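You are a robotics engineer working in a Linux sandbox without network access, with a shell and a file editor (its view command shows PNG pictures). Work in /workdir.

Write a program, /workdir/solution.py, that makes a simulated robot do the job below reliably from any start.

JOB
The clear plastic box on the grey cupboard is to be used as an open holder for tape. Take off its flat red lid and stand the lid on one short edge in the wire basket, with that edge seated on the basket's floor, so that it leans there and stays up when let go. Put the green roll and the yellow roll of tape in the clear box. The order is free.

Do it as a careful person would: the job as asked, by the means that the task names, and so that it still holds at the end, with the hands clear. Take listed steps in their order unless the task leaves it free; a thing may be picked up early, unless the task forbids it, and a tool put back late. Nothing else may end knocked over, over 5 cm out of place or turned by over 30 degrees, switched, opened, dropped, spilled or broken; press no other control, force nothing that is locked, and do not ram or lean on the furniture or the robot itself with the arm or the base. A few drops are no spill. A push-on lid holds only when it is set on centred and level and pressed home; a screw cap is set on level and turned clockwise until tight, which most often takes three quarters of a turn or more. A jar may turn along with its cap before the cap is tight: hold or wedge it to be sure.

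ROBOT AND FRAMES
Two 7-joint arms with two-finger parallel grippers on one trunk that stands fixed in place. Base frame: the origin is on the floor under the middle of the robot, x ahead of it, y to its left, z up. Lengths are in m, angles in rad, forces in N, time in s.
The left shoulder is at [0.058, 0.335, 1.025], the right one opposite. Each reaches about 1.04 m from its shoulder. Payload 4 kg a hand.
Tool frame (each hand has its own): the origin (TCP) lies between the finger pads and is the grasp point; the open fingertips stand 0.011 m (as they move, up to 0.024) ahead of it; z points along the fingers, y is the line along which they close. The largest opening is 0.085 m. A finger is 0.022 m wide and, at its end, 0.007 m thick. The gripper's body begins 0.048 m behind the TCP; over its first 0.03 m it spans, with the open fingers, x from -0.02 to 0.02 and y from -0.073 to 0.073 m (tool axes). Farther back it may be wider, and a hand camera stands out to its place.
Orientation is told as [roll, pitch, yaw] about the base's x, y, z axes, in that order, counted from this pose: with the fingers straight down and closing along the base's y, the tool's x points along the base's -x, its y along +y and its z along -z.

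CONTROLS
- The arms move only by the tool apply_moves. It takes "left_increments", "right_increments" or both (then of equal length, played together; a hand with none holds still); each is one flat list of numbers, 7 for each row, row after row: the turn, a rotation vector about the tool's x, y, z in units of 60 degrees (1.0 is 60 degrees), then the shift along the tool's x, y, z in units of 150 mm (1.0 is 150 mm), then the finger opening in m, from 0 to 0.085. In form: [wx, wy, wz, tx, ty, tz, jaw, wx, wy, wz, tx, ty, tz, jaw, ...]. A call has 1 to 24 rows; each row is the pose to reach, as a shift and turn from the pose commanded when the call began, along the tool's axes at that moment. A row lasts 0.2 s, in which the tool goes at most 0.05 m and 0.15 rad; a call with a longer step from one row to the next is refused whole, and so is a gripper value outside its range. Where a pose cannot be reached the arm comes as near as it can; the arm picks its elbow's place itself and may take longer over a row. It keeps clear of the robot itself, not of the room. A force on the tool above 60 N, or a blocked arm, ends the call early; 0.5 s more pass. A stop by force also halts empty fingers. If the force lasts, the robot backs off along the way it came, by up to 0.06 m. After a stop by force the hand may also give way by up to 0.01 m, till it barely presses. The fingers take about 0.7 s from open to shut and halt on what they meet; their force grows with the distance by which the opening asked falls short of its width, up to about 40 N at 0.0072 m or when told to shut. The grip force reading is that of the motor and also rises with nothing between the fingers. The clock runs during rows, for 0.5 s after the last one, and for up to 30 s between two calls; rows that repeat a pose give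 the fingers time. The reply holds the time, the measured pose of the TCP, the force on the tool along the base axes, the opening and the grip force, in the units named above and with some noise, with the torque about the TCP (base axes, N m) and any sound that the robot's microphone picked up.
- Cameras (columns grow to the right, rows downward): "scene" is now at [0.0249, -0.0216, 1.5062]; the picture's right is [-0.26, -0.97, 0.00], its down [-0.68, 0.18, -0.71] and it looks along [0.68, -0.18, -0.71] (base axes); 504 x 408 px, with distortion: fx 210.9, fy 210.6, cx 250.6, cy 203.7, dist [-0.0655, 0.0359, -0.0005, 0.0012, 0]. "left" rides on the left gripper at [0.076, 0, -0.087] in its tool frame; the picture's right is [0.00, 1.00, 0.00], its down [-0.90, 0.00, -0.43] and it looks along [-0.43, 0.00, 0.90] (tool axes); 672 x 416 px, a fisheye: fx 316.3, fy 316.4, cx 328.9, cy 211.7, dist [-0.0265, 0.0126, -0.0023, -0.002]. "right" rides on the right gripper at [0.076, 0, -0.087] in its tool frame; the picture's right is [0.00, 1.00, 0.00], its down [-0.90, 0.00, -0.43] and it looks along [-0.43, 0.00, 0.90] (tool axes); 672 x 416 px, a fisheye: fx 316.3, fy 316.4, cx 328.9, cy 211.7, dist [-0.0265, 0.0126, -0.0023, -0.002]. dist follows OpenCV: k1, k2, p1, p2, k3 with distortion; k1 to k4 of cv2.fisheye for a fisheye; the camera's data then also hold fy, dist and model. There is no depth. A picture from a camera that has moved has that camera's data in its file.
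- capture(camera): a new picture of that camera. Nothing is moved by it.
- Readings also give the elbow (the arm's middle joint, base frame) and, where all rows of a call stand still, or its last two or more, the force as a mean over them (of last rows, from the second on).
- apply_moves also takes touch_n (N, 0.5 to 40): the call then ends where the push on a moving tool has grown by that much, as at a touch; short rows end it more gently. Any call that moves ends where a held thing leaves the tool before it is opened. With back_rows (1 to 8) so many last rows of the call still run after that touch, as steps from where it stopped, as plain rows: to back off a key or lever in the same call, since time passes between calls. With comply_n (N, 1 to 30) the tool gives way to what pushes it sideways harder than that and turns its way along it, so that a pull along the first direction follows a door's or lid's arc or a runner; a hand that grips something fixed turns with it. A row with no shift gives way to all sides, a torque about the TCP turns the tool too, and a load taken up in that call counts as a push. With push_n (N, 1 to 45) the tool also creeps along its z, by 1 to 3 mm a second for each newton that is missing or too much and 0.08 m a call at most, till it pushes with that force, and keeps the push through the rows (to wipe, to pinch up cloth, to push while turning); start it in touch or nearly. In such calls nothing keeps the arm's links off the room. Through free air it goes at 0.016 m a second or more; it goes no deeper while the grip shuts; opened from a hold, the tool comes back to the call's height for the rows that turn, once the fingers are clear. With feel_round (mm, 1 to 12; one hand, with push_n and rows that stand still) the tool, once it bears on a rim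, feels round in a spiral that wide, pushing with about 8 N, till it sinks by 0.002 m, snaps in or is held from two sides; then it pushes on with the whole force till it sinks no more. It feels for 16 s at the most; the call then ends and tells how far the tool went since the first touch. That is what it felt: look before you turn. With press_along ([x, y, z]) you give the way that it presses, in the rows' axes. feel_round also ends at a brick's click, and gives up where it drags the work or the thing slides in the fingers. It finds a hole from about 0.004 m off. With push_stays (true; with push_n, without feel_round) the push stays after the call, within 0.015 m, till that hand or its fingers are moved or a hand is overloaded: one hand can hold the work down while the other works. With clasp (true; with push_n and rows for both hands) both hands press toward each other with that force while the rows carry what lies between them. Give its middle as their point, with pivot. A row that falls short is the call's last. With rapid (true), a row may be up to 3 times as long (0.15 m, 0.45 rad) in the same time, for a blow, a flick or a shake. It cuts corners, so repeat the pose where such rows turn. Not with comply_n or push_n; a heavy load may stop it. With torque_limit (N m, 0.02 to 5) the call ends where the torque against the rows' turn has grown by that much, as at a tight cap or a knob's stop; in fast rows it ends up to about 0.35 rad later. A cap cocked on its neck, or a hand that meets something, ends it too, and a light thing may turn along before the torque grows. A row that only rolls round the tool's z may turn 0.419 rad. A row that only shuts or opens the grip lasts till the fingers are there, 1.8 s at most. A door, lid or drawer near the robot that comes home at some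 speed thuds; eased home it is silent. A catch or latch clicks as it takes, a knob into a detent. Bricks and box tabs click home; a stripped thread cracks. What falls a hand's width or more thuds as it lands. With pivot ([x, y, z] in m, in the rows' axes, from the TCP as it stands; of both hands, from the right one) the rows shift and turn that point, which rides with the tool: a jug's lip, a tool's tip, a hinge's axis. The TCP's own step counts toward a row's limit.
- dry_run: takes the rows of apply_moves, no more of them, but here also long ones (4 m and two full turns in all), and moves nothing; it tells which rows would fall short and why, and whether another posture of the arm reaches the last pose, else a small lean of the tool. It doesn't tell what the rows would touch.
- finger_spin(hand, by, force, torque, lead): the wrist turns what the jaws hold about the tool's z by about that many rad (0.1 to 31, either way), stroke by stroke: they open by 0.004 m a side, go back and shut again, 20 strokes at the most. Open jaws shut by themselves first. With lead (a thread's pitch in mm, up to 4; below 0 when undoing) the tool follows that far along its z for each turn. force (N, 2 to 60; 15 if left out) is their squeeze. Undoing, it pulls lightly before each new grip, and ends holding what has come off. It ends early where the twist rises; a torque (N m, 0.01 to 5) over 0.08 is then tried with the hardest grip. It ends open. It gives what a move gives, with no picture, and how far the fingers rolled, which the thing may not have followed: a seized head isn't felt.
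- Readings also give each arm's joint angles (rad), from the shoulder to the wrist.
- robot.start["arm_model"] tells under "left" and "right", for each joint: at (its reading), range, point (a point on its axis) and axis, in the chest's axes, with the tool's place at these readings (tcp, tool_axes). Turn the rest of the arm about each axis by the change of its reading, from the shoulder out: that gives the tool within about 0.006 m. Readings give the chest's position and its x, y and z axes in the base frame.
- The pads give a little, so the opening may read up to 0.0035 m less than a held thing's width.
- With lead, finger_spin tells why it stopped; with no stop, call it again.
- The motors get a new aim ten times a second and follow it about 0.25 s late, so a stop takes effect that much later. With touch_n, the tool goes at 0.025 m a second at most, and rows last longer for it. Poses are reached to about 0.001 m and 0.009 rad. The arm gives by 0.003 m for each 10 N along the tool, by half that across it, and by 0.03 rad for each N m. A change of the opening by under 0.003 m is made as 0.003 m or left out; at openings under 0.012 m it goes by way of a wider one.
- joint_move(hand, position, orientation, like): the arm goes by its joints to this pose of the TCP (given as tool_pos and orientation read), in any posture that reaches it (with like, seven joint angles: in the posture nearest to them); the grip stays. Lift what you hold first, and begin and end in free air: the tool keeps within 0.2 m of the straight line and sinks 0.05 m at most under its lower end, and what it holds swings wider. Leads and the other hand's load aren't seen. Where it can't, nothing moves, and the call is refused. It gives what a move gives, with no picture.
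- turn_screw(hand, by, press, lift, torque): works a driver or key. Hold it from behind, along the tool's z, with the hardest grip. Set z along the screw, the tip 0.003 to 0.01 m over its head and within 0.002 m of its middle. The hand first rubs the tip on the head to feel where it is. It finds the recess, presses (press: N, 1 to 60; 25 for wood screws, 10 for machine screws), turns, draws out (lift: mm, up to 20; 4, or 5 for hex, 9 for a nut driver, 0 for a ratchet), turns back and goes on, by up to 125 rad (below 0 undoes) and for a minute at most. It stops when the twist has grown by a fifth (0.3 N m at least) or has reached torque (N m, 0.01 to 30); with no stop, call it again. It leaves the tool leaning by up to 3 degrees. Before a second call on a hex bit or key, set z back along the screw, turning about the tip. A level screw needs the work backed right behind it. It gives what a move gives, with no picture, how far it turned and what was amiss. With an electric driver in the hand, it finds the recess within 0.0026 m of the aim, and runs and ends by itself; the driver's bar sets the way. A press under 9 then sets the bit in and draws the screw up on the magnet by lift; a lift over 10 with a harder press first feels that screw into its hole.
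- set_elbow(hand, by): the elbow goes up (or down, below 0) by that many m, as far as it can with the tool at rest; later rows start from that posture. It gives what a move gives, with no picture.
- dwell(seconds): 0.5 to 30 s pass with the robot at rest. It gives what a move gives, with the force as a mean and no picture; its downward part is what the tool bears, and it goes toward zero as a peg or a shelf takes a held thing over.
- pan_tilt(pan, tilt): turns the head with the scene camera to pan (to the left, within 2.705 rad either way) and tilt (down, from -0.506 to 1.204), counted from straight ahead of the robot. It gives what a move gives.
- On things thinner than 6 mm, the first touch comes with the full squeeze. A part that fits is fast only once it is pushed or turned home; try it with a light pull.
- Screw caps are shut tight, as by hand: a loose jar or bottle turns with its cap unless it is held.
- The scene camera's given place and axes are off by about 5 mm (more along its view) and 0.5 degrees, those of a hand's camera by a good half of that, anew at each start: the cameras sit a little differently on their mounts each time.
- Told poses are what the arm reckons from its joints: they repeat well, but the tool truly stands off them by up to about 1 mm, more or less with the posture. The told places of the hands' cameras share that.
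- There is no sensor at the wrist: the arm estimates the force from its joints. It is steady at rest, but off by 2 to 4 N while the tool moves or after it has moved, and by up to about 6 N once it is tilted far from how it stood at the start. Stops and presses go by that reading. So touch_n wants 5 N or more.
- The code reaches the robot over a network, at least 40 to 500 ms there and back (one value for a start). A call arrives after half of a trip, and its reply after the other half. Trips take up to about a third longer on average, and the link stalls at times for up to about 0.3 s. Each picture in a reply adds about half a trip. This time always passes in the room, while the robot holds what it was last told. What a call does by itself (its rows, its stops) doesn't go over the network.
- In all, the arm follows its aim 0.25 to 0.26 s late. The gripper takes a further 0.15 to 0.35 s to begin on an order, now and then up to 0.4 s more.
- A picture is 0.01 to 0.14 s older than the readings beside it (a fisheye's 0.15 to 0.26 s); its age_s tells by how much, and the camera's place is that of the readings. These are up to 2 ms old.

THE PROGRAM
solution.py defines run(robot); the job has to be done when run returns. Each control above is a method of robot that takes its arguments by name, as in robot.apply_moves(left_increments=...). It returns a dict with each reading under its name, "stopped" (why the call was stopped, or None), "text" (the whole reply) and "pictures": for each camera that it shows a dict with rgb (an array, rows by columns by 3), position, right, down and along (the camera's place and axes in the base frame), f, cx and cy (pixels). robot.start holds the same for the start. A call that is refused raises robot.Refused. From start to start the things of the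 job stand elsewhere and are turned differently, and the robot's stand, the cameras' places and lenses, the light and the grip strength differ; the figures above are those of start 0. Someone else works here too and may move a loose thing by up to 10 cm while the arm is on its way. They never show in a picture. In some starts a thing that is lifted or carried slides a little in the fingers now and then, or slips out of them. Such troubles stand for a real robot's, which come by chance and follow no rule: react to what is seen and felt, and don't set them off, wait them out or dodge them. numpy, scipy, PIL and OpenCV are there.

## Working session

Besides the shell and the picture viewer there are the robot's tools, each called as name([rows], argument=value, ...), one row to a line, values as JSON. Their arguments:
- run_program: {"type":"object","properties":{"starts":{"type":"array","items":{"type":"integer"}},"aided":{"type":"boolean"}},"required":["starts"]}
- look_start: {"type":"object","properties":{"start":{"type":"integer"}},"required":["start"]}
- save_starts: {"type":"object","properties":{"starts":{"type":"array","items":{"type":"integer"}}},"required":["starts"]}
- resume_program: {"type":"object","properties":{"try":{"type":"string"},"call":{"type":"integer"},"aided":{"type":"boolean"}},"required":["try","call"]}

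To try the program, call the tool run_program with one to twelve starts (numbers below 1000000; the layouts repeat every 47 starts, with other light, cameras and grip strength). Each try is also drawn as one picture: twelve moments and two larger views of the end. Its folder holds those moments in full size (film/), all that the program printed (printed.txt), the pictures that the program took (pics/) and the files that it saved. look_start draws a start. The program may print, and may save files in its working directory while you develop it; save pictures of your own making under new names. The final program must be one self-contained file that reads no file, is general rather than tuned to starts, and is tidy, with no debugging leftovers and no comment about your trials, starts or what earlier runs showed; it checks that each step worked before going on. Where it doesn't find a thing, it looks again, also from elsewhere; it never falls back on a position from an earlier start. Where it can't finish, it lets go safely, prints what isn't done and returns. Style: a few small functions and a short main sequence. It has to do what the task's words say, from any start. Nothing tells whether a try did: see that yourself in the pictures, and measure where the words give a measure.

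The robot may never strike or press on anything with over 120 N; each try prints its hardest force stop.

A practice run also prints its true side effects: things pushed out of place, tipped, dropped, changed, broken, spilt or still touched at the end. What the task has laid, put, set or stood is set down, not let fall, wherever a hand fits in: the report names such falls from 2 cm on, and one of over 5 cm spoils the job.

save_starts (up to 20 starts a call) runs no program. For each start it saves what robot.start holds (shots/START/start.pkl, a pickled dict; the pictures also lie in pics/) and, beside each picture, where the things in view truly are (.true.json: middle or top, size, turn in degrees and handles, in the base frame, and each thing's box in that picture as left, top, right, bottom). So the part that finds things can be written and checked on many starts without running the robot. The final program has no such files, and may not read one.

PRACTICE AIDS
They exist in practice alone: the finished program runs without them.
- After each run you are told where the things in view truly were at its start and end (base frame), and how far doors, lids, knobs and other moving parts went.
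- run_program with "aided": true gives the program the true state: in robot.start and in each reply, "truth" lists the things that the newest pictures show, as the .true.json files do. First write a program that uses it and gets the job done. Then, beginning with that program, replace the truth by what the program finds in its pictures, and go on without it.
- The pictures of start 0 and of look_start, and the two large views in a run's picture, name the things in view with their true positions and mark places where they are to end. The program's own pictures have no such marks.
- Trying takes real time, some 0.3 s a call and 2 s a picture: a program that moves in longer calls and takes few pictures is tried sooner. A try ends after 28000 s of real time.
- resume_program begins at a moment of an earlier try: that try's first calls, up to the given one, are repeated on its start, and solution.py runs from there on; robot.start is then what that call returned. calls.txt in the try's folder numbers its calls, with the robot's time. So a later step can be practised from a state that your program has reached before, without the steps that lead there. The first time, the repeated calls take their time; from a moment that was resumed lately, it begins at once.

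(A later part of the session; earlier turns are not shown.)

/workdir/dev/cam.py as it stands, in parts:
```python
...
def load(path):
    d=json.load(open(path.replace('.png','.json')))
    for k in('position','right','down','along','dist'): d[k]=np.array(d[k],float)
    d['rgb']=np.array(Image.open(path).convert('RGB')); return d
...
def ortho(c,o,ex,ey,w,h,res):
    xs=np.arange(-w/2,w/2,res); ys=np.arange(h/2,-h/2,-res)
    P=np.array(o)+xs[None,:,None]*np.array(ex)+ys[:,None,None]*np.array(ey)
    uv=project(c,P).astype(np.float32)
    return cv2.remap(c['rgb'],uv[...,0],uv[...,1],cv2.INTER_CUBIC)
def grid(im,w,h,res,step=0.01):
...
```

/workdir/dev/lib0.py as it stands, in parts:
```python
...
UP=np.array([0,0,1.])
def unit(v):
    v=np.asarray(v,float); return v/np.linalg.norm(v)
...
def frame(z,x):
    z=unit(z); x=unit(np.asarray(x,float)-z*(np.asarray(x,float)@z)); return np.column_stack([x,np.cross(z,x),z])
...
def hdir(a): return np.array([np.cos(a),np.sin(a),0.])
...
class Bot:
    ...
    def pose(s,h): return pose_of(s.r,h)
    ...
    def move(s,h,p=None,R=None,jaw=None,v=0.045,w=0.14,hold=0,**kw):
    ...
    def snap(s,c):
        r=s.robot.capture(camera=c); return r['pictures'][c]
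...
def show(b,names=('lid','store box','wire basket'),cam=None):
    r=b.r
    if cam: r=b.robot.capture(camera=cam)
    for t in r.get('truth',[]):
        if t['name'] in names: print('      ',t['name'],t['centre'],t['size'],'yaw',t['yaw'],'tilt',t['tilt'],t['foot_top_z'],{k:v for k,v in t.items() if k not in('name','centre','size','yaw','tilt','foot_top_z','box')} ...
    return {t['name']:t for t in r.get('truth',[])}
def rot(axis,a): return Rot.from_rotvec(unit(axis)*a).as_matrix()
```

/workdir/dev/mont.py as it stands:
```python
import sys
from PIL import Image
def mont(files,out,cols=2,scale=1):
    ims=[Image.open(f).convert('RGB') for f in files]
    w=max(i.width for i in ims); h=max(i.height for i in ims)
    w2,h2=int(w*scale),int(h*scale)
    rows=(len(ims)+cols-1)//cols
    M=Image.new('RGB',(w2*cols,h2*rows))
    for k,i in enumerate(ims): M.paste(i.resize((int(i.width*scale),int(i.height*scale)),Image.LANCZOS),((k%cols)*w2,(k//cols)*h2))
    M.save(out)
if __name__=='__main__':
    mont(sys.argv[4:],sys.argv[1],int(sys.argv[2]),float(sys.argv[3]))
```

run_program(starts=[13], aided=true)

```text
start 13: the program ran to its end; ended at 61 s after 47 calls; force stops 0; side effects: store box was pushed out of place; picture: runs/007_start13/film.png
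truly, at the start (base frame, m): store box middle [0.78, -0.094, 0.83], turned 43.0 degrees; lid middle [0.78, -0.094, 0.859], turned 43.0 degrees; wire basket middle [0.876, 0.01, 0.83], turned 136.0 degrees; insulating tape middle [0.615, -0.105, 0.809], turned -49.0 degrees; insulating tape middle [0.544, -0.203, 0.809], turned 36.0 degrees
truly, at the end (base frame, m): store box middle [0.843, -0.076, 0.83], turned 43.0 degrees; lid middle [0.843, -0.076, 0.859], turned 43.0 degrees; wire basket middle [0.904, 0.036, 0.83], turned 136.0 degrees; insulating tape middle [0.615, -0.105, 0.809], turned -49.0 degrees; insulating tape middle [0.544, -0.203, 0.809], turned 36.0 degrees; buffed ring middle [0.807, 0.09, 0.801], turned 53.0 degrees; buffed ring middle [0.824, 0.123, 0.801], turned -47.0 degrees; cleaner lid middle [1.034, 0.147, 0.926], turned to -0.0 degrees (shut 0.0, open 105.0); ultrasonic cleaner middle [1.028, 0.153, 0.861], turned -137.0 degrees; ultrasonic cleaner plug middle [1.105, -0.075, 0.98], turned -137.0 degrees; ultrasonic cleaner cord middle [1.087, -0.022, 0.836]
truly, parts that move: cleaner timer dial turns from 0 (shut) to 150 (open) degrees: 0 at the start, 0 to 0 on the way, 0 at the end; cleaner lid turns from 0 (shut) to 105 (open) degrees: -0 at the start, -0 to -0 on the way, -0 at the end; cleaner start key slides from 0 (shut) to 2 (open) mm: -0 at the start, -0 to -0 on the way, -0 at the end
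9, 0.061] yaw 43.0 tilt 0 [0.8, 0.861] {}
move left t=47.6 p=[ 0.7731 -0.001   0.8449] err=0.0004 ae=0.004 F=[4.2, 3.9, 2.7] T=[0.15, 0.59, -0.92] w=0.0 gf=32.8 stop=None q=[-0.361, 1.566, -1.281, 1.515, -0.264, -0.318, 1.71]
move left t=50.2 p=[ 0.7913 -0.0206  0.8443] err=0.0009 ae=0.003 F=[4.2, 3.8, 1.6] T=[0.01, 0.45, -0.85] w=0.0 gf=32.0 stop=None q=[-0.3, 1.564, -1.276, 1.422, -0.304, -0.284, 1.733]
       store box [0.837, -0.069, 0.83] [0.162, 0.09, 0.061] yaw 43.0 tilt 0 [0.8, 0.861] {}
PROBE left 0.847 edge rel -0.0403 z 0.8464 moved 0.0057
move left t=51.3 p=[0.7704 0.0014 0.8445] err=0.0011 ae=0.004 F=[4.5, 4.6, 1.7] T=[0.1, 0.42, -1.06] w=0.0 gf=33.1 stop=None q=[-0.37, 1.571, -1.288, 1.525, -0.269, -0.325, 1.724]
       store box [0.837, -0.069, 0.83] [0.162, 0.09, 0.061] yaw 43.0 tilt 0 [0.8, 0.861] {}
move left t=52.1 p=[ 0.7776 -0.0045  0.8389] err=0.0007 ae=0.004 F=[3.3, 4.1, 1.3] T=[-0.09, 0.33, -0.81] w=0.0 gf=33.1 stop=None q=[-0.349, 1.58, -1.285, 1.491, -0.264, -0.311, 1.723]
move left t=54.5 p=[ 0.7957 -0.0248  0.8379] err=0.0010 ae=0.003 F=[3.3, 5.1, 3.3] T=[0.08, 0.52, -0.87] w=0.0 gf=30.7 stop=None q=[-0.284, 1.573, -1.267, 1.396, -0.278, -0.274, 1.709]
       store box [0.84, -0.073, 0.83] [0.162, 0.09, 0.061] yaw 43.0 tilt 0 [0.8, 0.861] {}
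PROBE left 0.841 edge rel -0.0391 z 0.84 moved 0.005
move left t=55.7 p=[ 0.7744 -0.0028  0.8384] err=0.0011 ae=0.004 F=[3.5, 4.5, 3.6] T=[0.15, 0.51, -0.7] w=0.0 gf=32.7 stop=None q=[-0.358, 1.588, -1.293, 1.503, -0.272, -0.319, 1.744]
       store box [0.84, -0.073, 0.83] [0.162, 0.09, 0.061] yaw 43.0 tilt 0 [0.8, 0.861] {}
move left t=56.5 p=[ 0.7804 -0.0086  0.8274] err=0.0007 ae=0.004 F=[4.1, 3.4, 2.6] T=[-0.01, 0.58, -0.71] w=0.0 gf=32.8 stop=None q=[-0.339, 1.613, -1.293, 1.466, -0.255, -0.307, 1.744]
move left t=58.9 p=[ 0.7985 -0.029   0.8277] err=0.0004 ae=0.003 F=[4.2, 3.7, 2.3] T=[0.21, 0.52, -0.77] w=0.0 gf=32.8 stop=None q=[-0.274, 1.6, -1.276, 1.374, -0.272, -0.271, 1.726]
       store box [0.843, -0.076, 0.83] [0.162, 0.09, 0.061] yaw 43.0 tilt 0 [0.8, 0.861] {}
PROBE left 0.83 edge rel -0.0384 z 0.8298 moved 0.0042
move left t=60.0 p=[ 0.7781 -0.0062  0.828 ] err=0.0008 ae=0.004 F=[2.9, 3.5, 2.4] T=[0.08, 0.32, -0.72] w=0.0 gf=32.8 stop=None q=[-0.346, 1.607, -1.286, 1.478, -0.237, -0.312, 1.721]
move left t=61.4 p=[0.7572 0.0158 0.9771] err=0.0013 ae=0.003 F=[3.6, 4.5, 2.1] T=[0.14, 0.4, -0.76] w=0.0 gf=32.7 stop=None q=[-0.403, 1.218, -1.241, 1.597, -0.539, -0.244, 1.665]
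```

```bash
cd /workdir; grep PROBE runs/007_start13/printed.txt; python3 dev/mont.py m.png 3 1 $(ls runs/007_start13/pics/*right.png | tail -5) $(ls runs/007_start13/pics/*left.png | tail -4)
```

```text
PROBE right 0.86 edge rel -0.086 z 0.86 moved 0.0163
PROBE right 0.847 edge rel -0.0853 z 0.8474 moved 0.0163
PROBE right 0.841 edge rel -0.0849 z 0.8413 moved 0.0155
PROBE right 0.835 edge rel -0.0751 z 0.8349 moved 0.0057
PROBE right 0.828 edge rel -0.075 z 0.8278 moved 0.005
PROBE left 0.86 edge rel -0.0488 z 0.8592 moved 0.0149
PROBE left 0.847 edge rel -0.0403 z 0.8464 moved 0.0057
PROBE left 0.841 edge rel -0.0391 z 0.84 moved 0.005
PROBE left 0.83 edge rel -0.0384 z 0.8298 moved 0.0042
```

View /workdir/m.png

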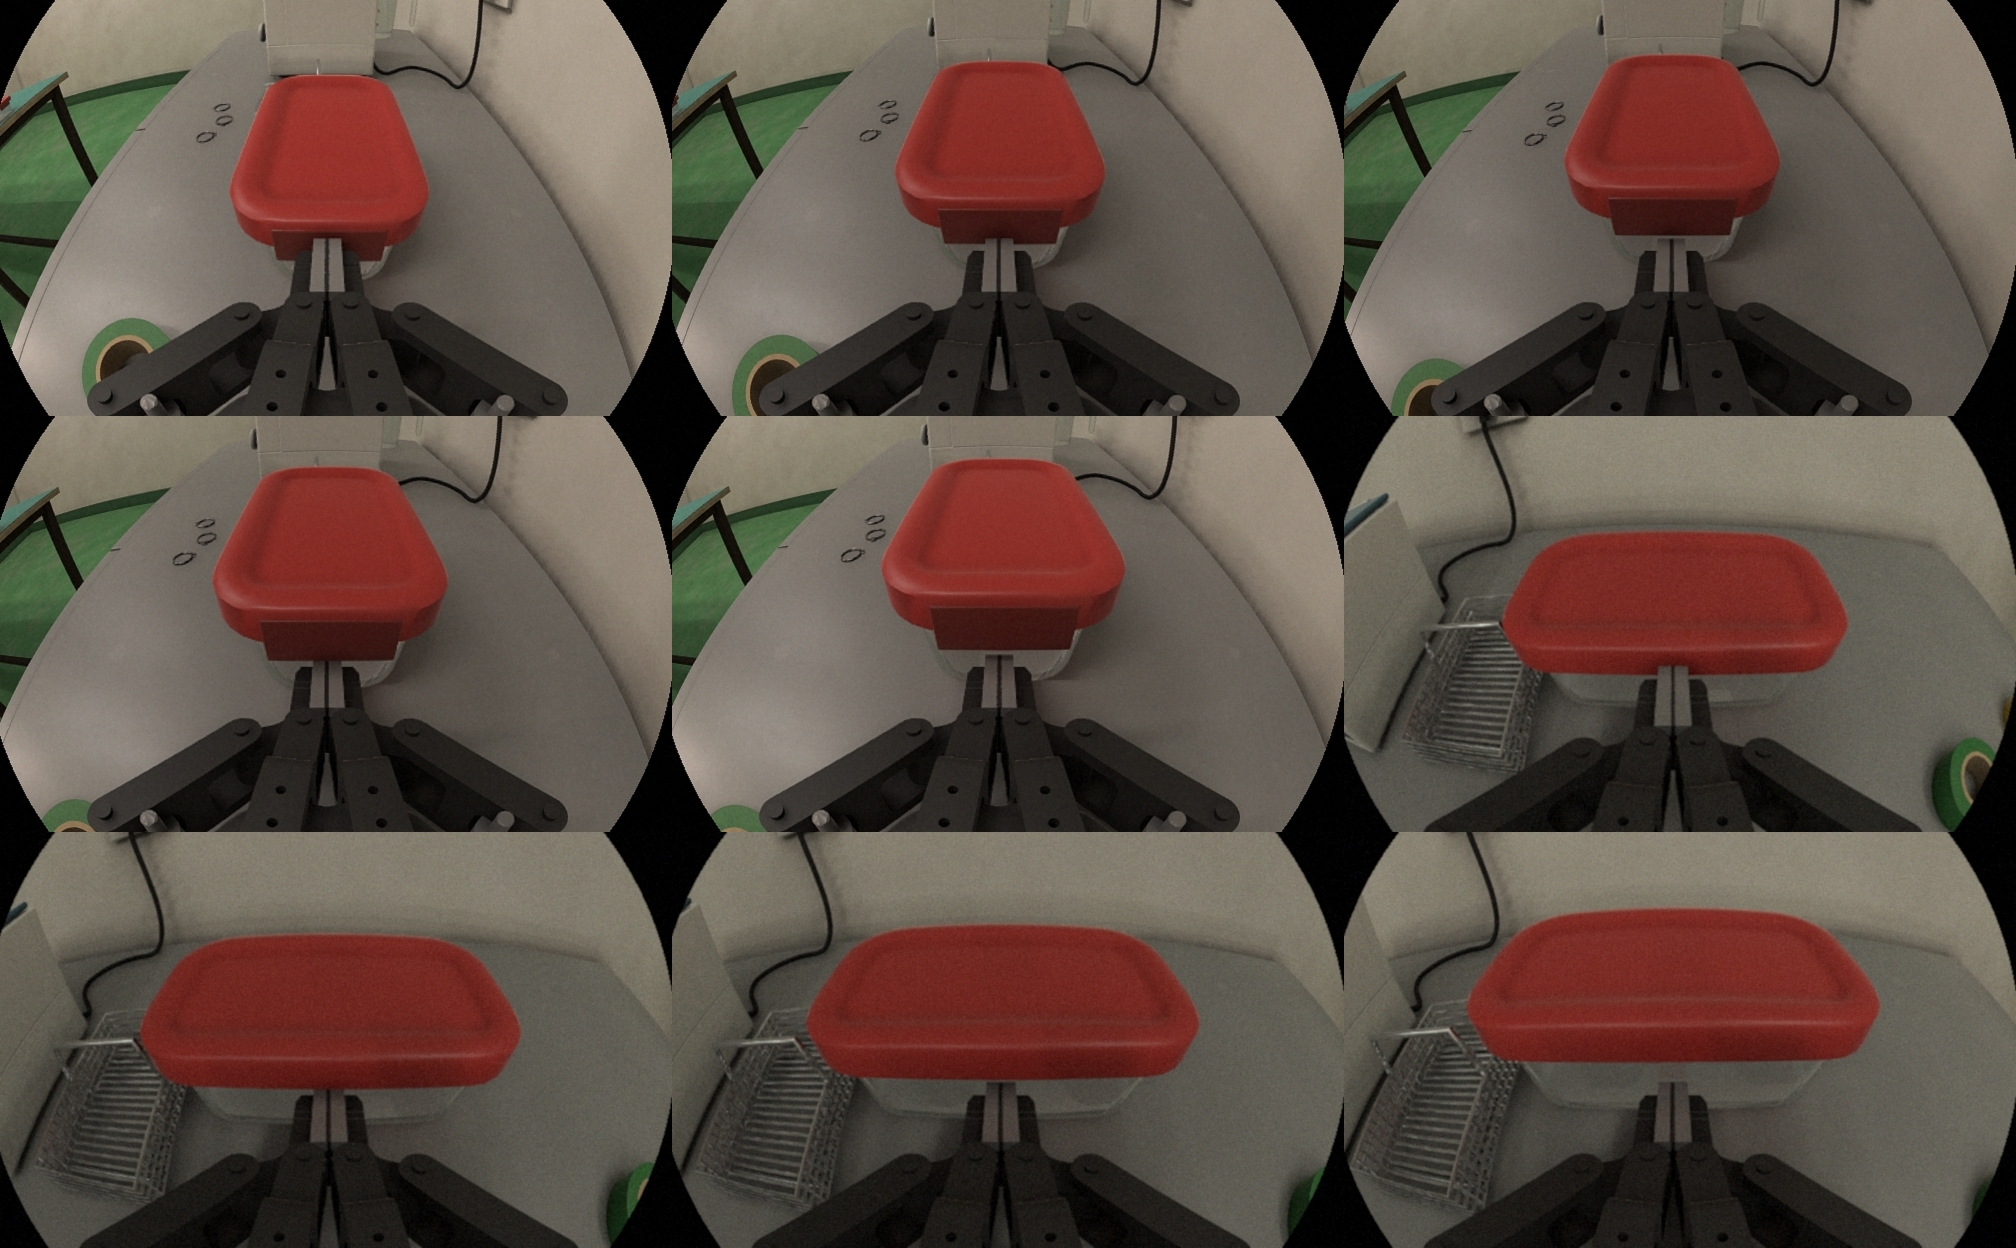

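```bash
cd /workdir; cat > dev/e6.py <<'E'
def run(robot):
    b=Bot(robot)
    T={t['name']:t for t in robot.start['truth']}
    c=np.array(T['lid']['centre']); a=np.radians(T['lid']['yaw']); u=hdir(a); n=hdir(a-np.pi/2)
    h='left'
    p,R=b.pose(h)
    b.move(h,p,rot(UP,1.5)@R,jaw=0.030)
    tl=np.radians(10)
    z=n*np.cos(tl)-UP*np.sin(tl)
    R=frame(z,-u)
    tip=c-n*(0.049-0.0095); tip[2]=0.859
    g=tip-z*0.0237
    b.move(h,g-0.05*n+0.1*UP,R); show(b,cam=h)
    b.move(h,g-0.03*n,R,v=0.02); show(b,cam=h)
    b.move(h,g,R,v=0.005,touch_n=6); show(b,cam=h)
    b.move(h,jaw=0.0,hold=3); show(b,cam=h)
    for k in range(3):
        b.move(h,b.cmd[h][0]+0.006*UP,v=0.002,hold=2); show(b)
    show(b,cam=h)
    b.move(h,b.cmd[h][0]+0.04*UP,v=0.005,hold=2); show(b,cam=h); b.snap('scene')
E
cat dev/lib0.py dev/e6.py > solution.py
```

```text
(no output)
```

run_program(starts=[13], aided=true)

```text
start 13: the program ran to its end; ended at 21 s after 16 calls; force stops 0; side effects: store box is still touched; store box/cap is still touched; picture: runs/008_start13/film.png
truly, at the start (base frame, m): store box middle [0.78, -0.094, 0.83], turned 43.0 degrees; lid middle [0.78, -0.094, 0.859], turned 43.0 degrees; wire basket middle [0.876, 0.01, 0.83], turned 136.0 degrees; insulating tape middle [0.615, -0.105, 0.809], turned -49.0 degrees; insulating tape middle [0.544, -0.203, 0.809], turned 36.0 degrees
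truly, at the end (base frame, m): store box middle [0.778, -0.091, 0.882], turned 43.0 degrees; lid middle [0.781, -0.094, 0.911], turned 43.0 degrees; wire basket middle [0.876, 0.01, 0.83], turned 136.0 degrees; insulating tape middle [0.615, -0.105, 0.809], turned -49.0 degrees; insulating tape middle [0.544, -0.203, 0.809], turned 36.0 degrees; cleaner lid middle [1.034, 0.147, 0.926], turned to -0.0 degrees (shut 0.0, open 105.0); ultrasonic cleaner middle [1.028, 0.153, 0.861], turned -137.0 degrees; ultrasonic cleaner cord middle [1.087, -0.022, 0.836]; ultrasonic cleaner plug middle [1.105, -0.075, 0.98], turned -137.0 degrees
truly, parts that move: cleaner timer dial turns from 0 (shut) to 150 (open) degrees: 0 at the start, 0 to 0 on the way, 0 at the end; cleaner lid turns from 0 (shut) to 105 (open) degrees: -0 at the start, -0 to -0 on the way, -0 at the end
 3.2] T=[0.23, 0.47, -0.97] w=0.0177 gf=40.3 stop=None q=[-0.049, 1.244, -0.607, 1.632, 0.602, -0.806, 1.871]
       store box [0.78, -0.094, 0.831] [0.162, 0.09, 0.061] yaw 43.0 tilt 1 [0.8, 0.862] {}
       lid [0.781, -0.094, 0.86] [0.17, 0.098, 0.017] yaw 43.0 tilt 1 [0.851, 0.869] {}
       wire basket [0.876, 0.01, 0.83] [0.124, 0.077, 0.06] yaw 136.0 tilt 0 [0.8, 0.86] {}
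move left t=14.0 p=[ 0.7367 -0.048   0.8693] err=0.0005 ae=0.002 F=[4.2, 4.6, 2.6] T=[0.22, 0.36, -0.9] w=0.0173 gf=40.9 stop=None q=[-0.049, 1.23, -0.607, 1.637, 0.595, -0.796, 1.868]
       store box [0.779, -0.093, 0.833] [0.162, 0.09, 0.061] yaw 43.0 tilt 5 [0.799, 0.867] {}
       lid [0.781, -0.095, 0.862] [0.17, 0.098, 0.017] yaw 43.0 tilt 5 [0.85, 0.875] {}
       wire basket [0.876, 0.01, 0.83] [0.124, 0.077, 0.06] yaw 136.0 tilt 0 [0.8, 0.86] {}
move left t=15.8 p=[ 0.7368 -0.0479  0.875 ] err=0.0004 ae=0.003 F=[4.9, 4.7, 1.5] T=[0.29, 0.36, -1.06] w=0.0167 gf=41.4 stop=None q=[-0.049, 1.215, -0.609, 1.642, 0.592, -0.785, 1.864]
       store box [0.778, -0.091, 0.837] [0.162, 0.09, 0.061] yaw 43.0 tilt 8 [0.8, 0.873] {}
       lid [0.78, -0.094, 0.866] [0.17, 0.098, 0.017] yaw 43.0 tilt 8 [0.85, 0.881] {}
       wire basket [0.876, 0.01, 0.83] [0.124, 0.077, 0.06] yaw 136.0 tilt 0 [0.8, 0.86] {}
move left t=17.6 p=[ 0.7368 -0.0479  0.8807] err=0.0006 ae=0.003 F=[4.6, 4.3, 1.5] T=[0.27, 0.35, -1.01] w=0.0167 gf=40.8 stop=None q=[-0.049, 1.203, -0.611, 1.646, 0.586, -0.78, 1.859]
       store box [0.778, -0.091, 0.842] [0.162, 0.09, 0.061] yaw 43.0 tilt 8 [0.806, 0.879] {}
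       lid [0.78, -0.094, 0.871] [0.17, 0.098, 0.017] yaw 43.0 tilt 8 [0.856, 0.886] {}
       wire basket [0.876, 0.01, 0.83] [0.124, 0.077, 0.06] yaw 136.0 tilt 0 [0.8, 0.86] {}
       store box [0.778, -0.091, 0.842] [0.162, 0.09, 0.061] yaw 43.0 tilt 8 [0.806, 0.879] {}
       lid [0.78, -0.094, 0.871] [0.17, 0.098, 0.017] yaw 43.0 tilt 8 [0.856, 0.886] {}
       wire basket [0.876, 0.01, 0.83] [0.124, 0.077, 0.06] yaw 136.0 tilt 0 [0.8, 0.86] {}
move left t=20.6 p=[ 0.7371 -0.0482  0.9209] err=0.0003 ae=0.003 F=[4.8, 6.2, 1.6] T=[0.14, 0.56, -1.17] w=0.0167 gf=40.7 stop=None q=[-0.066, 1.124, -0.644, 1.665, 0.562, -0.723, 1.845]
       store box [0.778, -0.091, 0.882] [0.162, 0.09, 0.061] yaw 43.0 tilt 8 [0.846, 0.919] {}
       lid [0.781, -0.094, 0.911] [0.17, 0.098, 0.017] yaw 43.0 tilt 8 [0.896, 0.927] {}
       wire basket [0.876, 0.01, 0.83] [0.124, 0.077, 0.06] yaw 136.0 tilt 0 [0.8, 0.86] {}
```

```bash
cd /workdir/dev; python3 - <<'E'
from cam import *
import glob
Z=np.array([0,0,1.])
r=0.0001; W,H=0.07,0.06
ims=[]
c=load('../runs/003_start0/pics/005_right.png'); a=np.radians(45); u=hdir(a); n=hdir(a+np.pi/2); o=np.array([0.849,-0.03,0.862])+0.003*u+0.003*n
im=grid(ortho(c,o-0.06*u-0.025*n,u,n,W,H,r),W,H,r,0.005)
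for rad,col in((0.025,(0,255,0)),(0.028,(0,0,255))):
    cv2.ellipse(im,(int((W/2-0.025+rad)/r),int((H/2+0.024-rad)/r)),(int(rad/r),int(rad/r)),0,90,180,col,1)
ims.append(im)
f=sorted(glob.glob('../runs/008_start13/pics/*left.png'))
print(f)
c=load(f[2]); a=np.radians(43); u=hdir(a); n=hdir(a+np.pi/2); o=np.array([0.78,-0.094,0.85])
ims.append(grid(ortho(c,o-0.07*u+0.024*n,-u,Z,W,H,r),W,H,r,0.005))
c=load(sorted(glob.glob('../runs/006_start20/pics/*right.png'))[2]); a=np.radians(38); u=hdir(a); n=hdir(a+np.pi/2); o=np.array([0.825,-0.137,0.85])
ims.append(grid(ortho(c,o-0.085*u+0.02*n,-n,Z,W,H,r),W,H,r,0.005))
c=load('../runs/004_start27/pics/007_right.png'); a=np.radians(119); u=hdir(a); n=hdir(a+np.pi/2); o=np.array([0.701,0.223,0.83])
ims.append(grid(ortho(c,o+0.03*u-0.02*n,u,n,W,H,r),W,H,r,0.005))
Image.fromarray(np.vstack([np.hstack(ims[i:i+2]) for i in(0,2)])).save('../m.png')
E
```

```text
['../runs/008_start13/pics/000_left.png', '../runs/008_start13/pics/004_left.png', '../runs/008_start13/pics/006_left.png', '../runs/008_start13/pics/008_left.png', '../runs/008_start13/pics/011_left.png', '../runs/008_start13/pics/016_left.png', '../runs/008_start13/pics/018_left.png']
```

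View /workdir/m.png

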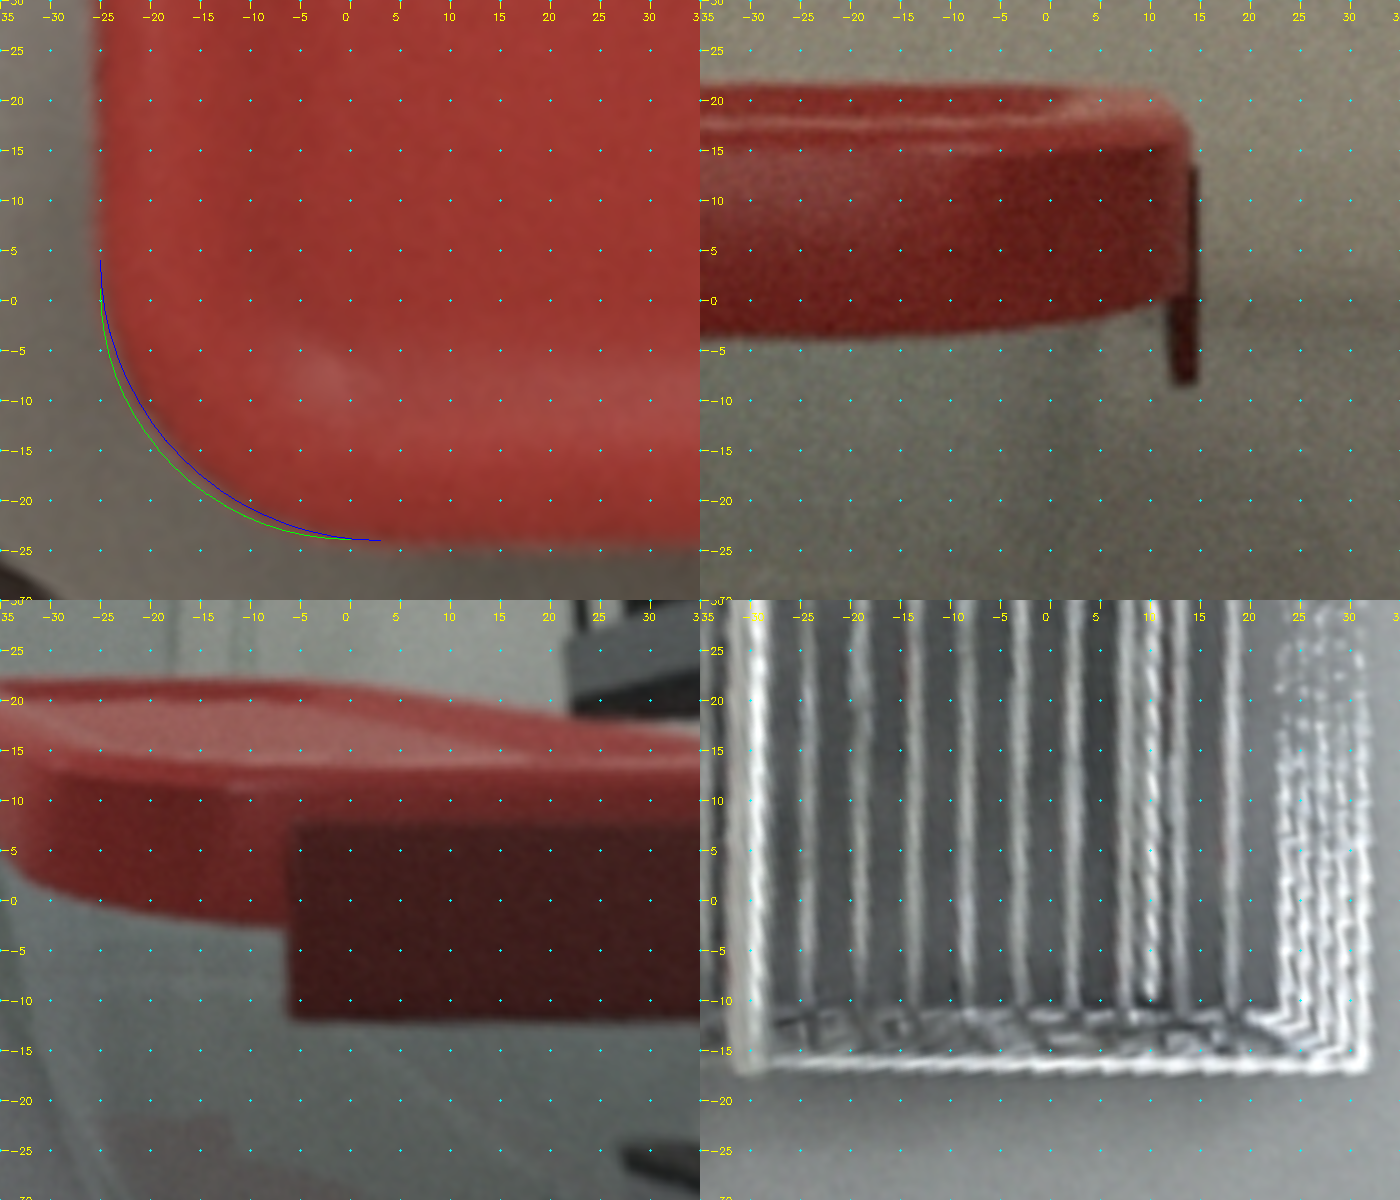

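```bash
cd /workdir/dev; cat > fit.py <<'E'
import numpy as np, sys
from scipy.optimize import minimize
from scipy.spatial.transform import Rotation as Rot
# lid frame (mm): a = along short edge, b = along long axis from the bottom edge, c = thickness (0 = top face, 17 = skirt edge)
def seg(p,q,n): return np.linspace(p,q,n)
def basket(L=61,W=36.3,H=29,posts=True):
    P=[]
    for z in (H,H-6,H-12,H-18):
        P+=[seg([-L,W,z],[L,W,z],80),seg([-L,-W,z],[L,-W,z],80),seg([L,-W,z],[L,W,z],50),seg([-L,-W,z],[-L,W,z],50)]
    if posts: P+=[seg([0,37,H],[0,31,59],25),seg([0,-37,H],[0,-31,59],25)]
    P+=[seg([0,-31,59],[0,31,59],50)]
    return np.vstack(P)
def sd_box(q,r=0):
    return np.linalg.norm(np.maximum(q,0),axis=-1)+np.minimum(q.max(-1),0)-r
def sdf(Q,rc=26,f=4.5):
    d2=sd_box(np.stack([np.abs(Q[:,0])-(49-rc),np.abs(Q[:,1]-85)-(85-rc)],-1),rc)
    c=Q[:,2]
    outer=np.maximum(sd_box(np.stack([d2+f,f-c],-1),f),c-17)
    inner=np.maximum(d2+2,7-c)
    body=np.maximum(outer,-inner)
    flap=sd_box(np.stack([np.abs(Q[:,0])-25,np.abs(np.abs(Q[:,1]-85)-84.5)-1.25,np.abs(c-16)-10],-1))
    return np.minimum(body,flap),outer
def lidpts(rc=26,f=4.5):
    P=[]
    for t in np.linspace(0,np.pi/2,10):
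        for ins,c in ((f,0),(f*.3,f*.3),(0,f),(0,17)):
            for s in(1,-1): P.append([s*(49-rc+(rc-ins)*np.sin(t)),rc-(rc-ins)*np.cos(t),c])
    P+=[[s*25,-.75,c] for s in(1,-1) for c in(6,26)]
    return np.array(P)
LP=lidpts()
R00=np.array([[1,0,0],[0,0,-1],[0,1,0.]])
def pose(x):
    return Rot.from_euler('ZXY',np.radians(x[3:6])).as_matrix()@R00, x[:3]
def solve(B,x0,mode,lean):
    def parts(x):
        R,t=pose(x); Q=(B-t)@R; d,o=sdf(Q)
        W=LP@R.T+t
        low=W[W[:,2]<29]
        pen=np.sum(np.minimum(d-1.0,0)**2)+np.sum(np.minimum(W[:,2]-5,0)**2)+np.sum(np.maximum(np.abs(low[:,0])-60,0)**2)+np.sum(np.maximum(np.abs(low[:,1])-35.3,0)**2)
        # the handle may not pass through the slab
        pen+=np.sum(np.minimum(o+6,0)**2)
        hl=W[LP[:,0]>0,2].min(); hr=W[LP[:,0]<0,2].min()
        tilt=np.degrees(np.arccos(R[2,1]))
        return pen,hl-5,hr-5,tilt,(d-1).min()
    def f(x,w):
        pen,hl,hr,tilt,_=parts(x)
        return (min(hl,hr)+0.05*max(hl,hr) if mode=='low' else max(hl,hr))+w*pen+max(0,tilt-lean)**2
    x=np.array(x0,float)
    for w in(0.05,1,10):
        x=minimize(f,x,args=(w,),method='Nelder-Mead',options=dict(maxfev=700,initial_simplex=x+np.vstack([np.zeros(6),np.eye(6)*(5 if w<1 else 1.5)]))).x
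    return f(x,10),x,parts(x)
if __name__=='__main__':
    rng=np.random.default_rng(0)
    B=basket()
    for mode in('edge','low'):
      for lean in(20,45,60):
        res=[]
        for k in range(24):
            x0=[rng.uniform(5,45),rng.uniform(-15,15),15,rng.uniform(-180,180),rng.uniform(-lean,lean),rng.uniform(-20,20)]
            res.append(solve(B,x0,mode,lean))
        res.sort(key=lambda r:r[0])
        for r in res[:3]: print(mode,lean,round(r[0],1),r[1].round(1),np.round(r[2],1),flush=True)
E
timeout 560 python3 fit.py
```

```text
edge 20 13.7 [22.2  8.8 28.4 57.3 20.1  0. ] [ 0.  13.7 13.7 20.1 -0. ]
edge 20 17.3 [  9.2  -3.5  31.9 102.   20.1  -0. ] [ 0.  17.2 17.2 20.1 -0. ]
edge 20 17.3 [  6.9  -3.1  31.9 100.8  20.1  -0. ] [ 0.  17.3 17.3 20.1 -0. ]
edge 45 10.0 [ 18.1 -11.2  33.9 126.4  45.    0. ] [ 0. 10. 10. 45. -0.]
edge 45 12.4 [ 21.8  -9.7  30.9 122.4  29.8  -0. ] [ 0.  12.4 12.3 29.8 -0. ]
edge 45 13.6 [ 2.83e+01 -6.70e+00  3.74e+01  1.15e+02  4.50e+01  1.00e-01] [ 0.  13.5 13.6 45.  -0. ]
edge 60 10.6 [19.1 10.6 31.8 53.8 36.8  0. ] [ 0.  10.6 10.6 36.8 -0. ]
edge 60 13.6 [ 27.2  -5.8  39.8 114.1  53.   -0. ] [ 0.  13.5 13.5 53.  -0. ]
edge 60 15.5 [ 17.2 -14.7  38.7 127.3  43.7  -1. ] [ 0.  15.5 14.9 43.7 -0. ]
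low 20 7.6 [  34.2  -19.7   24.  -122.4    9.7  -18. ] [ 0.  21.6  6.4 20.3 -0.1]
low 20 8.3 [  31.9  -21.    23.8 -121.6    6.2  -19.4] [ 0.  23.5  7.  20.3 -0. ]
low 20 8.8 [ 31.2  19.7  21.9 -57.6  -1.4  20.3] [ 0.   7.4 25.  20.4 -0. ]
low 45 1.7 [ 15.1  23.3  23.9 118.1 -13.9 -39.5] [ 0.  34.2 -0.  41.5 -0. ]
low 45 1.7 [  30.7  -31.3   24.1 -114.9  -16.9  -40.9] [ 0.  34.8 -0.1 43.7 -0. ]
low 45 2.8 [  6.6 -16.   32.2  54.9  15.5  42.8] [ 0.   1.  36.1 45.  -0. ]
low 60 1.4 [ 27.6 -33.1  28.2 117.   19.4  36.3] [ 0.  -0.  27.9 40.6 -0. ]
low 60 2.4 [  3.   33.   27.8  90.4  -3.6 -43.2] [ 0.  38.8  0.4 43.3 -0. ]
low 60 2.7 [  8.3  32.4  26.9  96.2 -12.4 -43. ] [ 0.  38.2  0.8 44.5 -0. ]
```

```bash
cd /workdir; cat > dev/e7.py <<'E'
def bframe(b,h,cam=None):
    t=show(b,('wire basket',),cam=cam)['wire basket']
    a=np.radians(t['yaw']); c=np.array(t['centre']); c[2]=0
    return c,hdir(a),hdir(a+np.pi/2)
def run(robot):
    b=Bot(robot)
    h='right'
    p,R=b.pose(h)
    b.move('left',b.pose('left')[0]+[-0.05,0.2,0.05])
    b.move(h,p,rot(UP,-1.8)@R,jaw=0.0)
    c,x,y=bframe(b,h,'scene')
    tip=np.array([0,0,0.0237])
    # heights, with a nearly upright finger
    R=frame(-UP,x) if False else frame(unit(-UP+0.25*y),y)
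    corner=np.array([-0.011,0,0.0237])
    def press(px,py,name,z0):
        c,x,y=bframe(b,h)
        e=c+px*x+py*y+z0*UP
        b.move(h,e+0.04*UP-R@corner,R); b.move(h,e-R@corner,R,v=0.02,hold=2)
        b.move(h,e-0.02*UP-R@corner,R,v=0.001,touch_n=5)
        pm,Rm=b.pose(h); print('PRESS',name,(pm+Rm@corner).round(4),b.r[h+'_wrist_force'])
        bframe(b,h,h)
        b.move(h,e+0.06*UP-R@corner,R,v=0.02)
    press(0.03,-0.012,'floor',0.815)
    press(0.04,-0.038,'long rim',0.84)
    press(0.061,-0.012,'short rim',0.84)
    press(0.0,-0.012,'bar',0.87)
    # inner walls
    def shove(px,py,d,dist,pt,name,z=0.818):
        c,x,y=bframe(b,h)
        e=c+px*x+py*y+z*UP
        b.move(h,e+0.06*UP-R@tip,R); b.move(h,e-R@tip,R,v=0.02)
        b.move(h,e+d*dist-R@tip,R,v=0.002,hold=2)
        c,x,y=bframe(b,h,h); pm,Rm=b.pose(h); q=pm+Rm@pt-c
        print('SHOVE',name,round(q@x,4),round(q@y,4),q[2].round(4))
        b.move(h,e-R@tip,R,v=0.02); b.move(h,e+0.07*UP-R@tip,R)
    shove(0.035,0,x,0.022,tip,'end wall, finger axis')
    shove(0.035,0,y,0.03,np.array([0.011,0,0.0237]),'long wall, leading edge')
    tl=np.radians(20); c,x,y=bframe(b,h)
    R=frame(y*np.cos(tl)-UP*np.sin(tl),UP); edge=np.array([0.011,0,0.024])
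    e=c-0.055*y+0.853*UP
    b.move(h,e+0.06*UP-R@edge,R); b.move(h,e-R@edge,R,v=0.02); b.move(h,e+0.04*y-R@edge,R,v=0.003,hold=2)
    c,x,y=bframe(b,h,h); pm,Rm=b.pose(h); q=pm+Rm@edge-c
    print('SHOVE post',round(q@x,4),round(q@y,4),q[2].round(4))
E
cat dev/lib0.py dev/e7.py > solution.py
```

```text
(no output)
```

run_program(starts=[20], aided=true)

```text
start 20: the program ran to its end; ended at 46 s after 39 calls; force stops 0; side effects: none; picture: runs/009_start20/film.png
truly, at the start (base frame, m): store box middle [0.825, -0.137, 0.83], turned 38.0 degrees; lid middle [0.825, -0.137, 0.859], turned 38.0 degrees; wire basket middle [0.754, -0.003, 0.83], turned -44.0 degrees; insulating tape middle [0.673, -0.067, 0.809], turned -31.0 degrees; insulating tape middle [0.593, -0.113, 0.809], turned -123.0 degrees
truly, at the end (base frame, m): store box middle [0.825, -0.137, 0.83], turned 38.0 degrees; lid middle [0.825, -0.137, 0.859], turned 38.0 degrees; wire basket middle [0.767, 0.01, 0.83], turned -44.0 degrees; insulating tape middle [0.673, -0.067, 0.809], turned -31.0 degrees; insulating tape middle [0.593, -0.113, 0.809], turned -123.0 degrees; buffed ring middle [0.834, 0.033, 0.801], turned 148.0 degrees; buffed ring middle [0.867, 0.044, 0.801], turned 48.0 degrees; buffed ring middle [0.886, 0.076, 0.801], turned -52.0 degrees; cleaner timer dial middle [1.01, 0.129, 0.862], turned to 0.0 degrees (shut 0.0, open 150.0); ultrasonic cleaner middle [1.093, 0.089, 0.861], turned -142.0 degrees; cleaner lid middle [1.098, 0.082, 0.926], turned to -0.0 degrees (shut 0.0, open 105.0); ultrasonic cleaner cord middle [1.137, -0.091, 0.836]; right low cupboard door middle [0.602, -0.015, 0.441], turned to 0.0 degrees (shut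 0.0, open 108.0)
truly, parts that move: cleaner timer dial turns from 0 (shut) to 150 (open) degrees: 0 at the start, 0 to 0 on the way, 0 at the end; cleaner lid turns from 0 (shut) to 105 (open) degrees: -0 at the start, -0 to -0 on the way, -0 at the end; right low cupboard door turns from 0 (shut) to 108 (open) degrees: 0 at the start, 0 to 0 on the way, 0 at the end
0.003, 0.0, -0.002] | left_wrist_force: [-0.8, 1.6, -1.8] | left_ft_torque: [-0.26, -0.08, 0.01] | left_grip_width: 0.0852 | left_gripper_force: 0.0 | left_joint angles: [-1.178, 0.145, -1.279, 1.487, 0.141, 1.613, 3.051] | left_elbow: [0.072, 0.3841, 1.442] | right_tool_pos: [0.7375, -0.0727, 0.8971] | right_orientation: [0.004, 0.265, -2.335] | ri
       wire basket [0.754, -0.003, 0.83] [0.124, 0.077, 0.06] yaw -44.0 tilt 0 [0.8, 0.86] {}
SHOVE long wall, leading edge 0.0366 -0.0448 0.8771
move right t=37.7 p=[ 0.7377 -0.0726  0.8962] err=0.0784 ae=0.021 F=[-0.8, -0.3, -0.1] T=[-0.09, -0.19, 0.19] w=0.0 gf=34.1 stop=None q=[3.06, -1.295, 1.623, 0.86, 1.326, 1.445, 0.017]
   TEXT t: 37.7 | left_tool_pos: [0.3837, 0.3494, 1.1464] | left_orientation: [0.003, 0.0, -0.002] | left_wrist_force: [-0.8, 1.5, -1.9] | left_ft_torque: [-0.25, -0.08, 0.01] | left_grip_width: 0.0852 | left_gripper_force: 0.0 | left_joint angles: [-1.18, 0.145, -1.279, 1.487, 0.141, 1.613, 3.051] | left_elbow: [0.072, 0.3841, 1.442] | right_tool_pos: [0.7377, -0.0726, 0.8962] | right_orientation: [0.004, 0.265, -2.335] | rig
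move right t=38.5 p=[ 0.7377 -0.0726  0.8961] err=0.0576 ae=0.019 F=[-0.8, -0.3, -0.2] T=[-0.09, -0.21, 0.19] w=0.0 gf=33.9 stop=None q=[3.06, -1.295, 1.625, 0.86, 1.325, 1.445, 0.017]
   TEXT t: 38.5 | left_tool_pos: [0.3837, 0.3494, 1.1464] | left_orientation: [0.003, 0.0, -0.002] | left_wrist_force: [-0.7, 1.7, -1.8] | left_ft_torque: [-0.28, -0.07, 0.01] | left_grip_width: 0.0852 | left_gripper_force: 0.1 | left_joint angles: [-1.178, 0.145, -1.279, 1.487, 0.141, 1.613, 3.051] | left_elbow: [0.072, 0.3841, 1.442] | right_tool_pos: [0.7377, -0.0726, 0.8961] | right_orientation: [0.004, 0.263, -2.335] | ri
       wire basket [0.754, -0.003, 0.83] [0.124, 0.077, 0.06] yaw -44.0 tilt 0 [0.8, 0.86] {}
move right t=40.7 p=[ 0.6971 -0.062   0.9119] err=0.0012 ae=0.004 F=[1.7, -1.0, 2.4] T=[-0.28, 0.53, 0.2] w=0.0 gf=34.3 stop=None q=[2.515, -1.749, 1.443, 1.92, 2.414, 0.703, -0.763]
move right t=42.1 p=[ 0.6977 -0.0618  0.8514] err=0.0006 ae=0.003 F=[2.4, -0.6, 3.0] T=[-0.5, 0.61, 0.01] w=0.0 gf=34.0 stop=None q=[2.503, -1.89, 1.497, 1.901, 2.532, 0.667, -0.721]
move right t=46.0 p=[ 0.7259 -0.0327  0.8512] err=0.0007 ae=0.004 F=[1.8, -0.2, 4.4] T=[-0.46, 0.59, 0.07] w=0.0 gf=33.7 stop=None q=[2.595, -1.866, 1.489, 1.784, 2.524, 0.632, -0.726]
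       wire basket [0.767, 0.01, 0.83] [0.124, 0.077, 0.06] yaw -44.0 tilt 0 [0.8, 0.86] {}
SHOVE post 0.0002 -0.0329 0.8533
```

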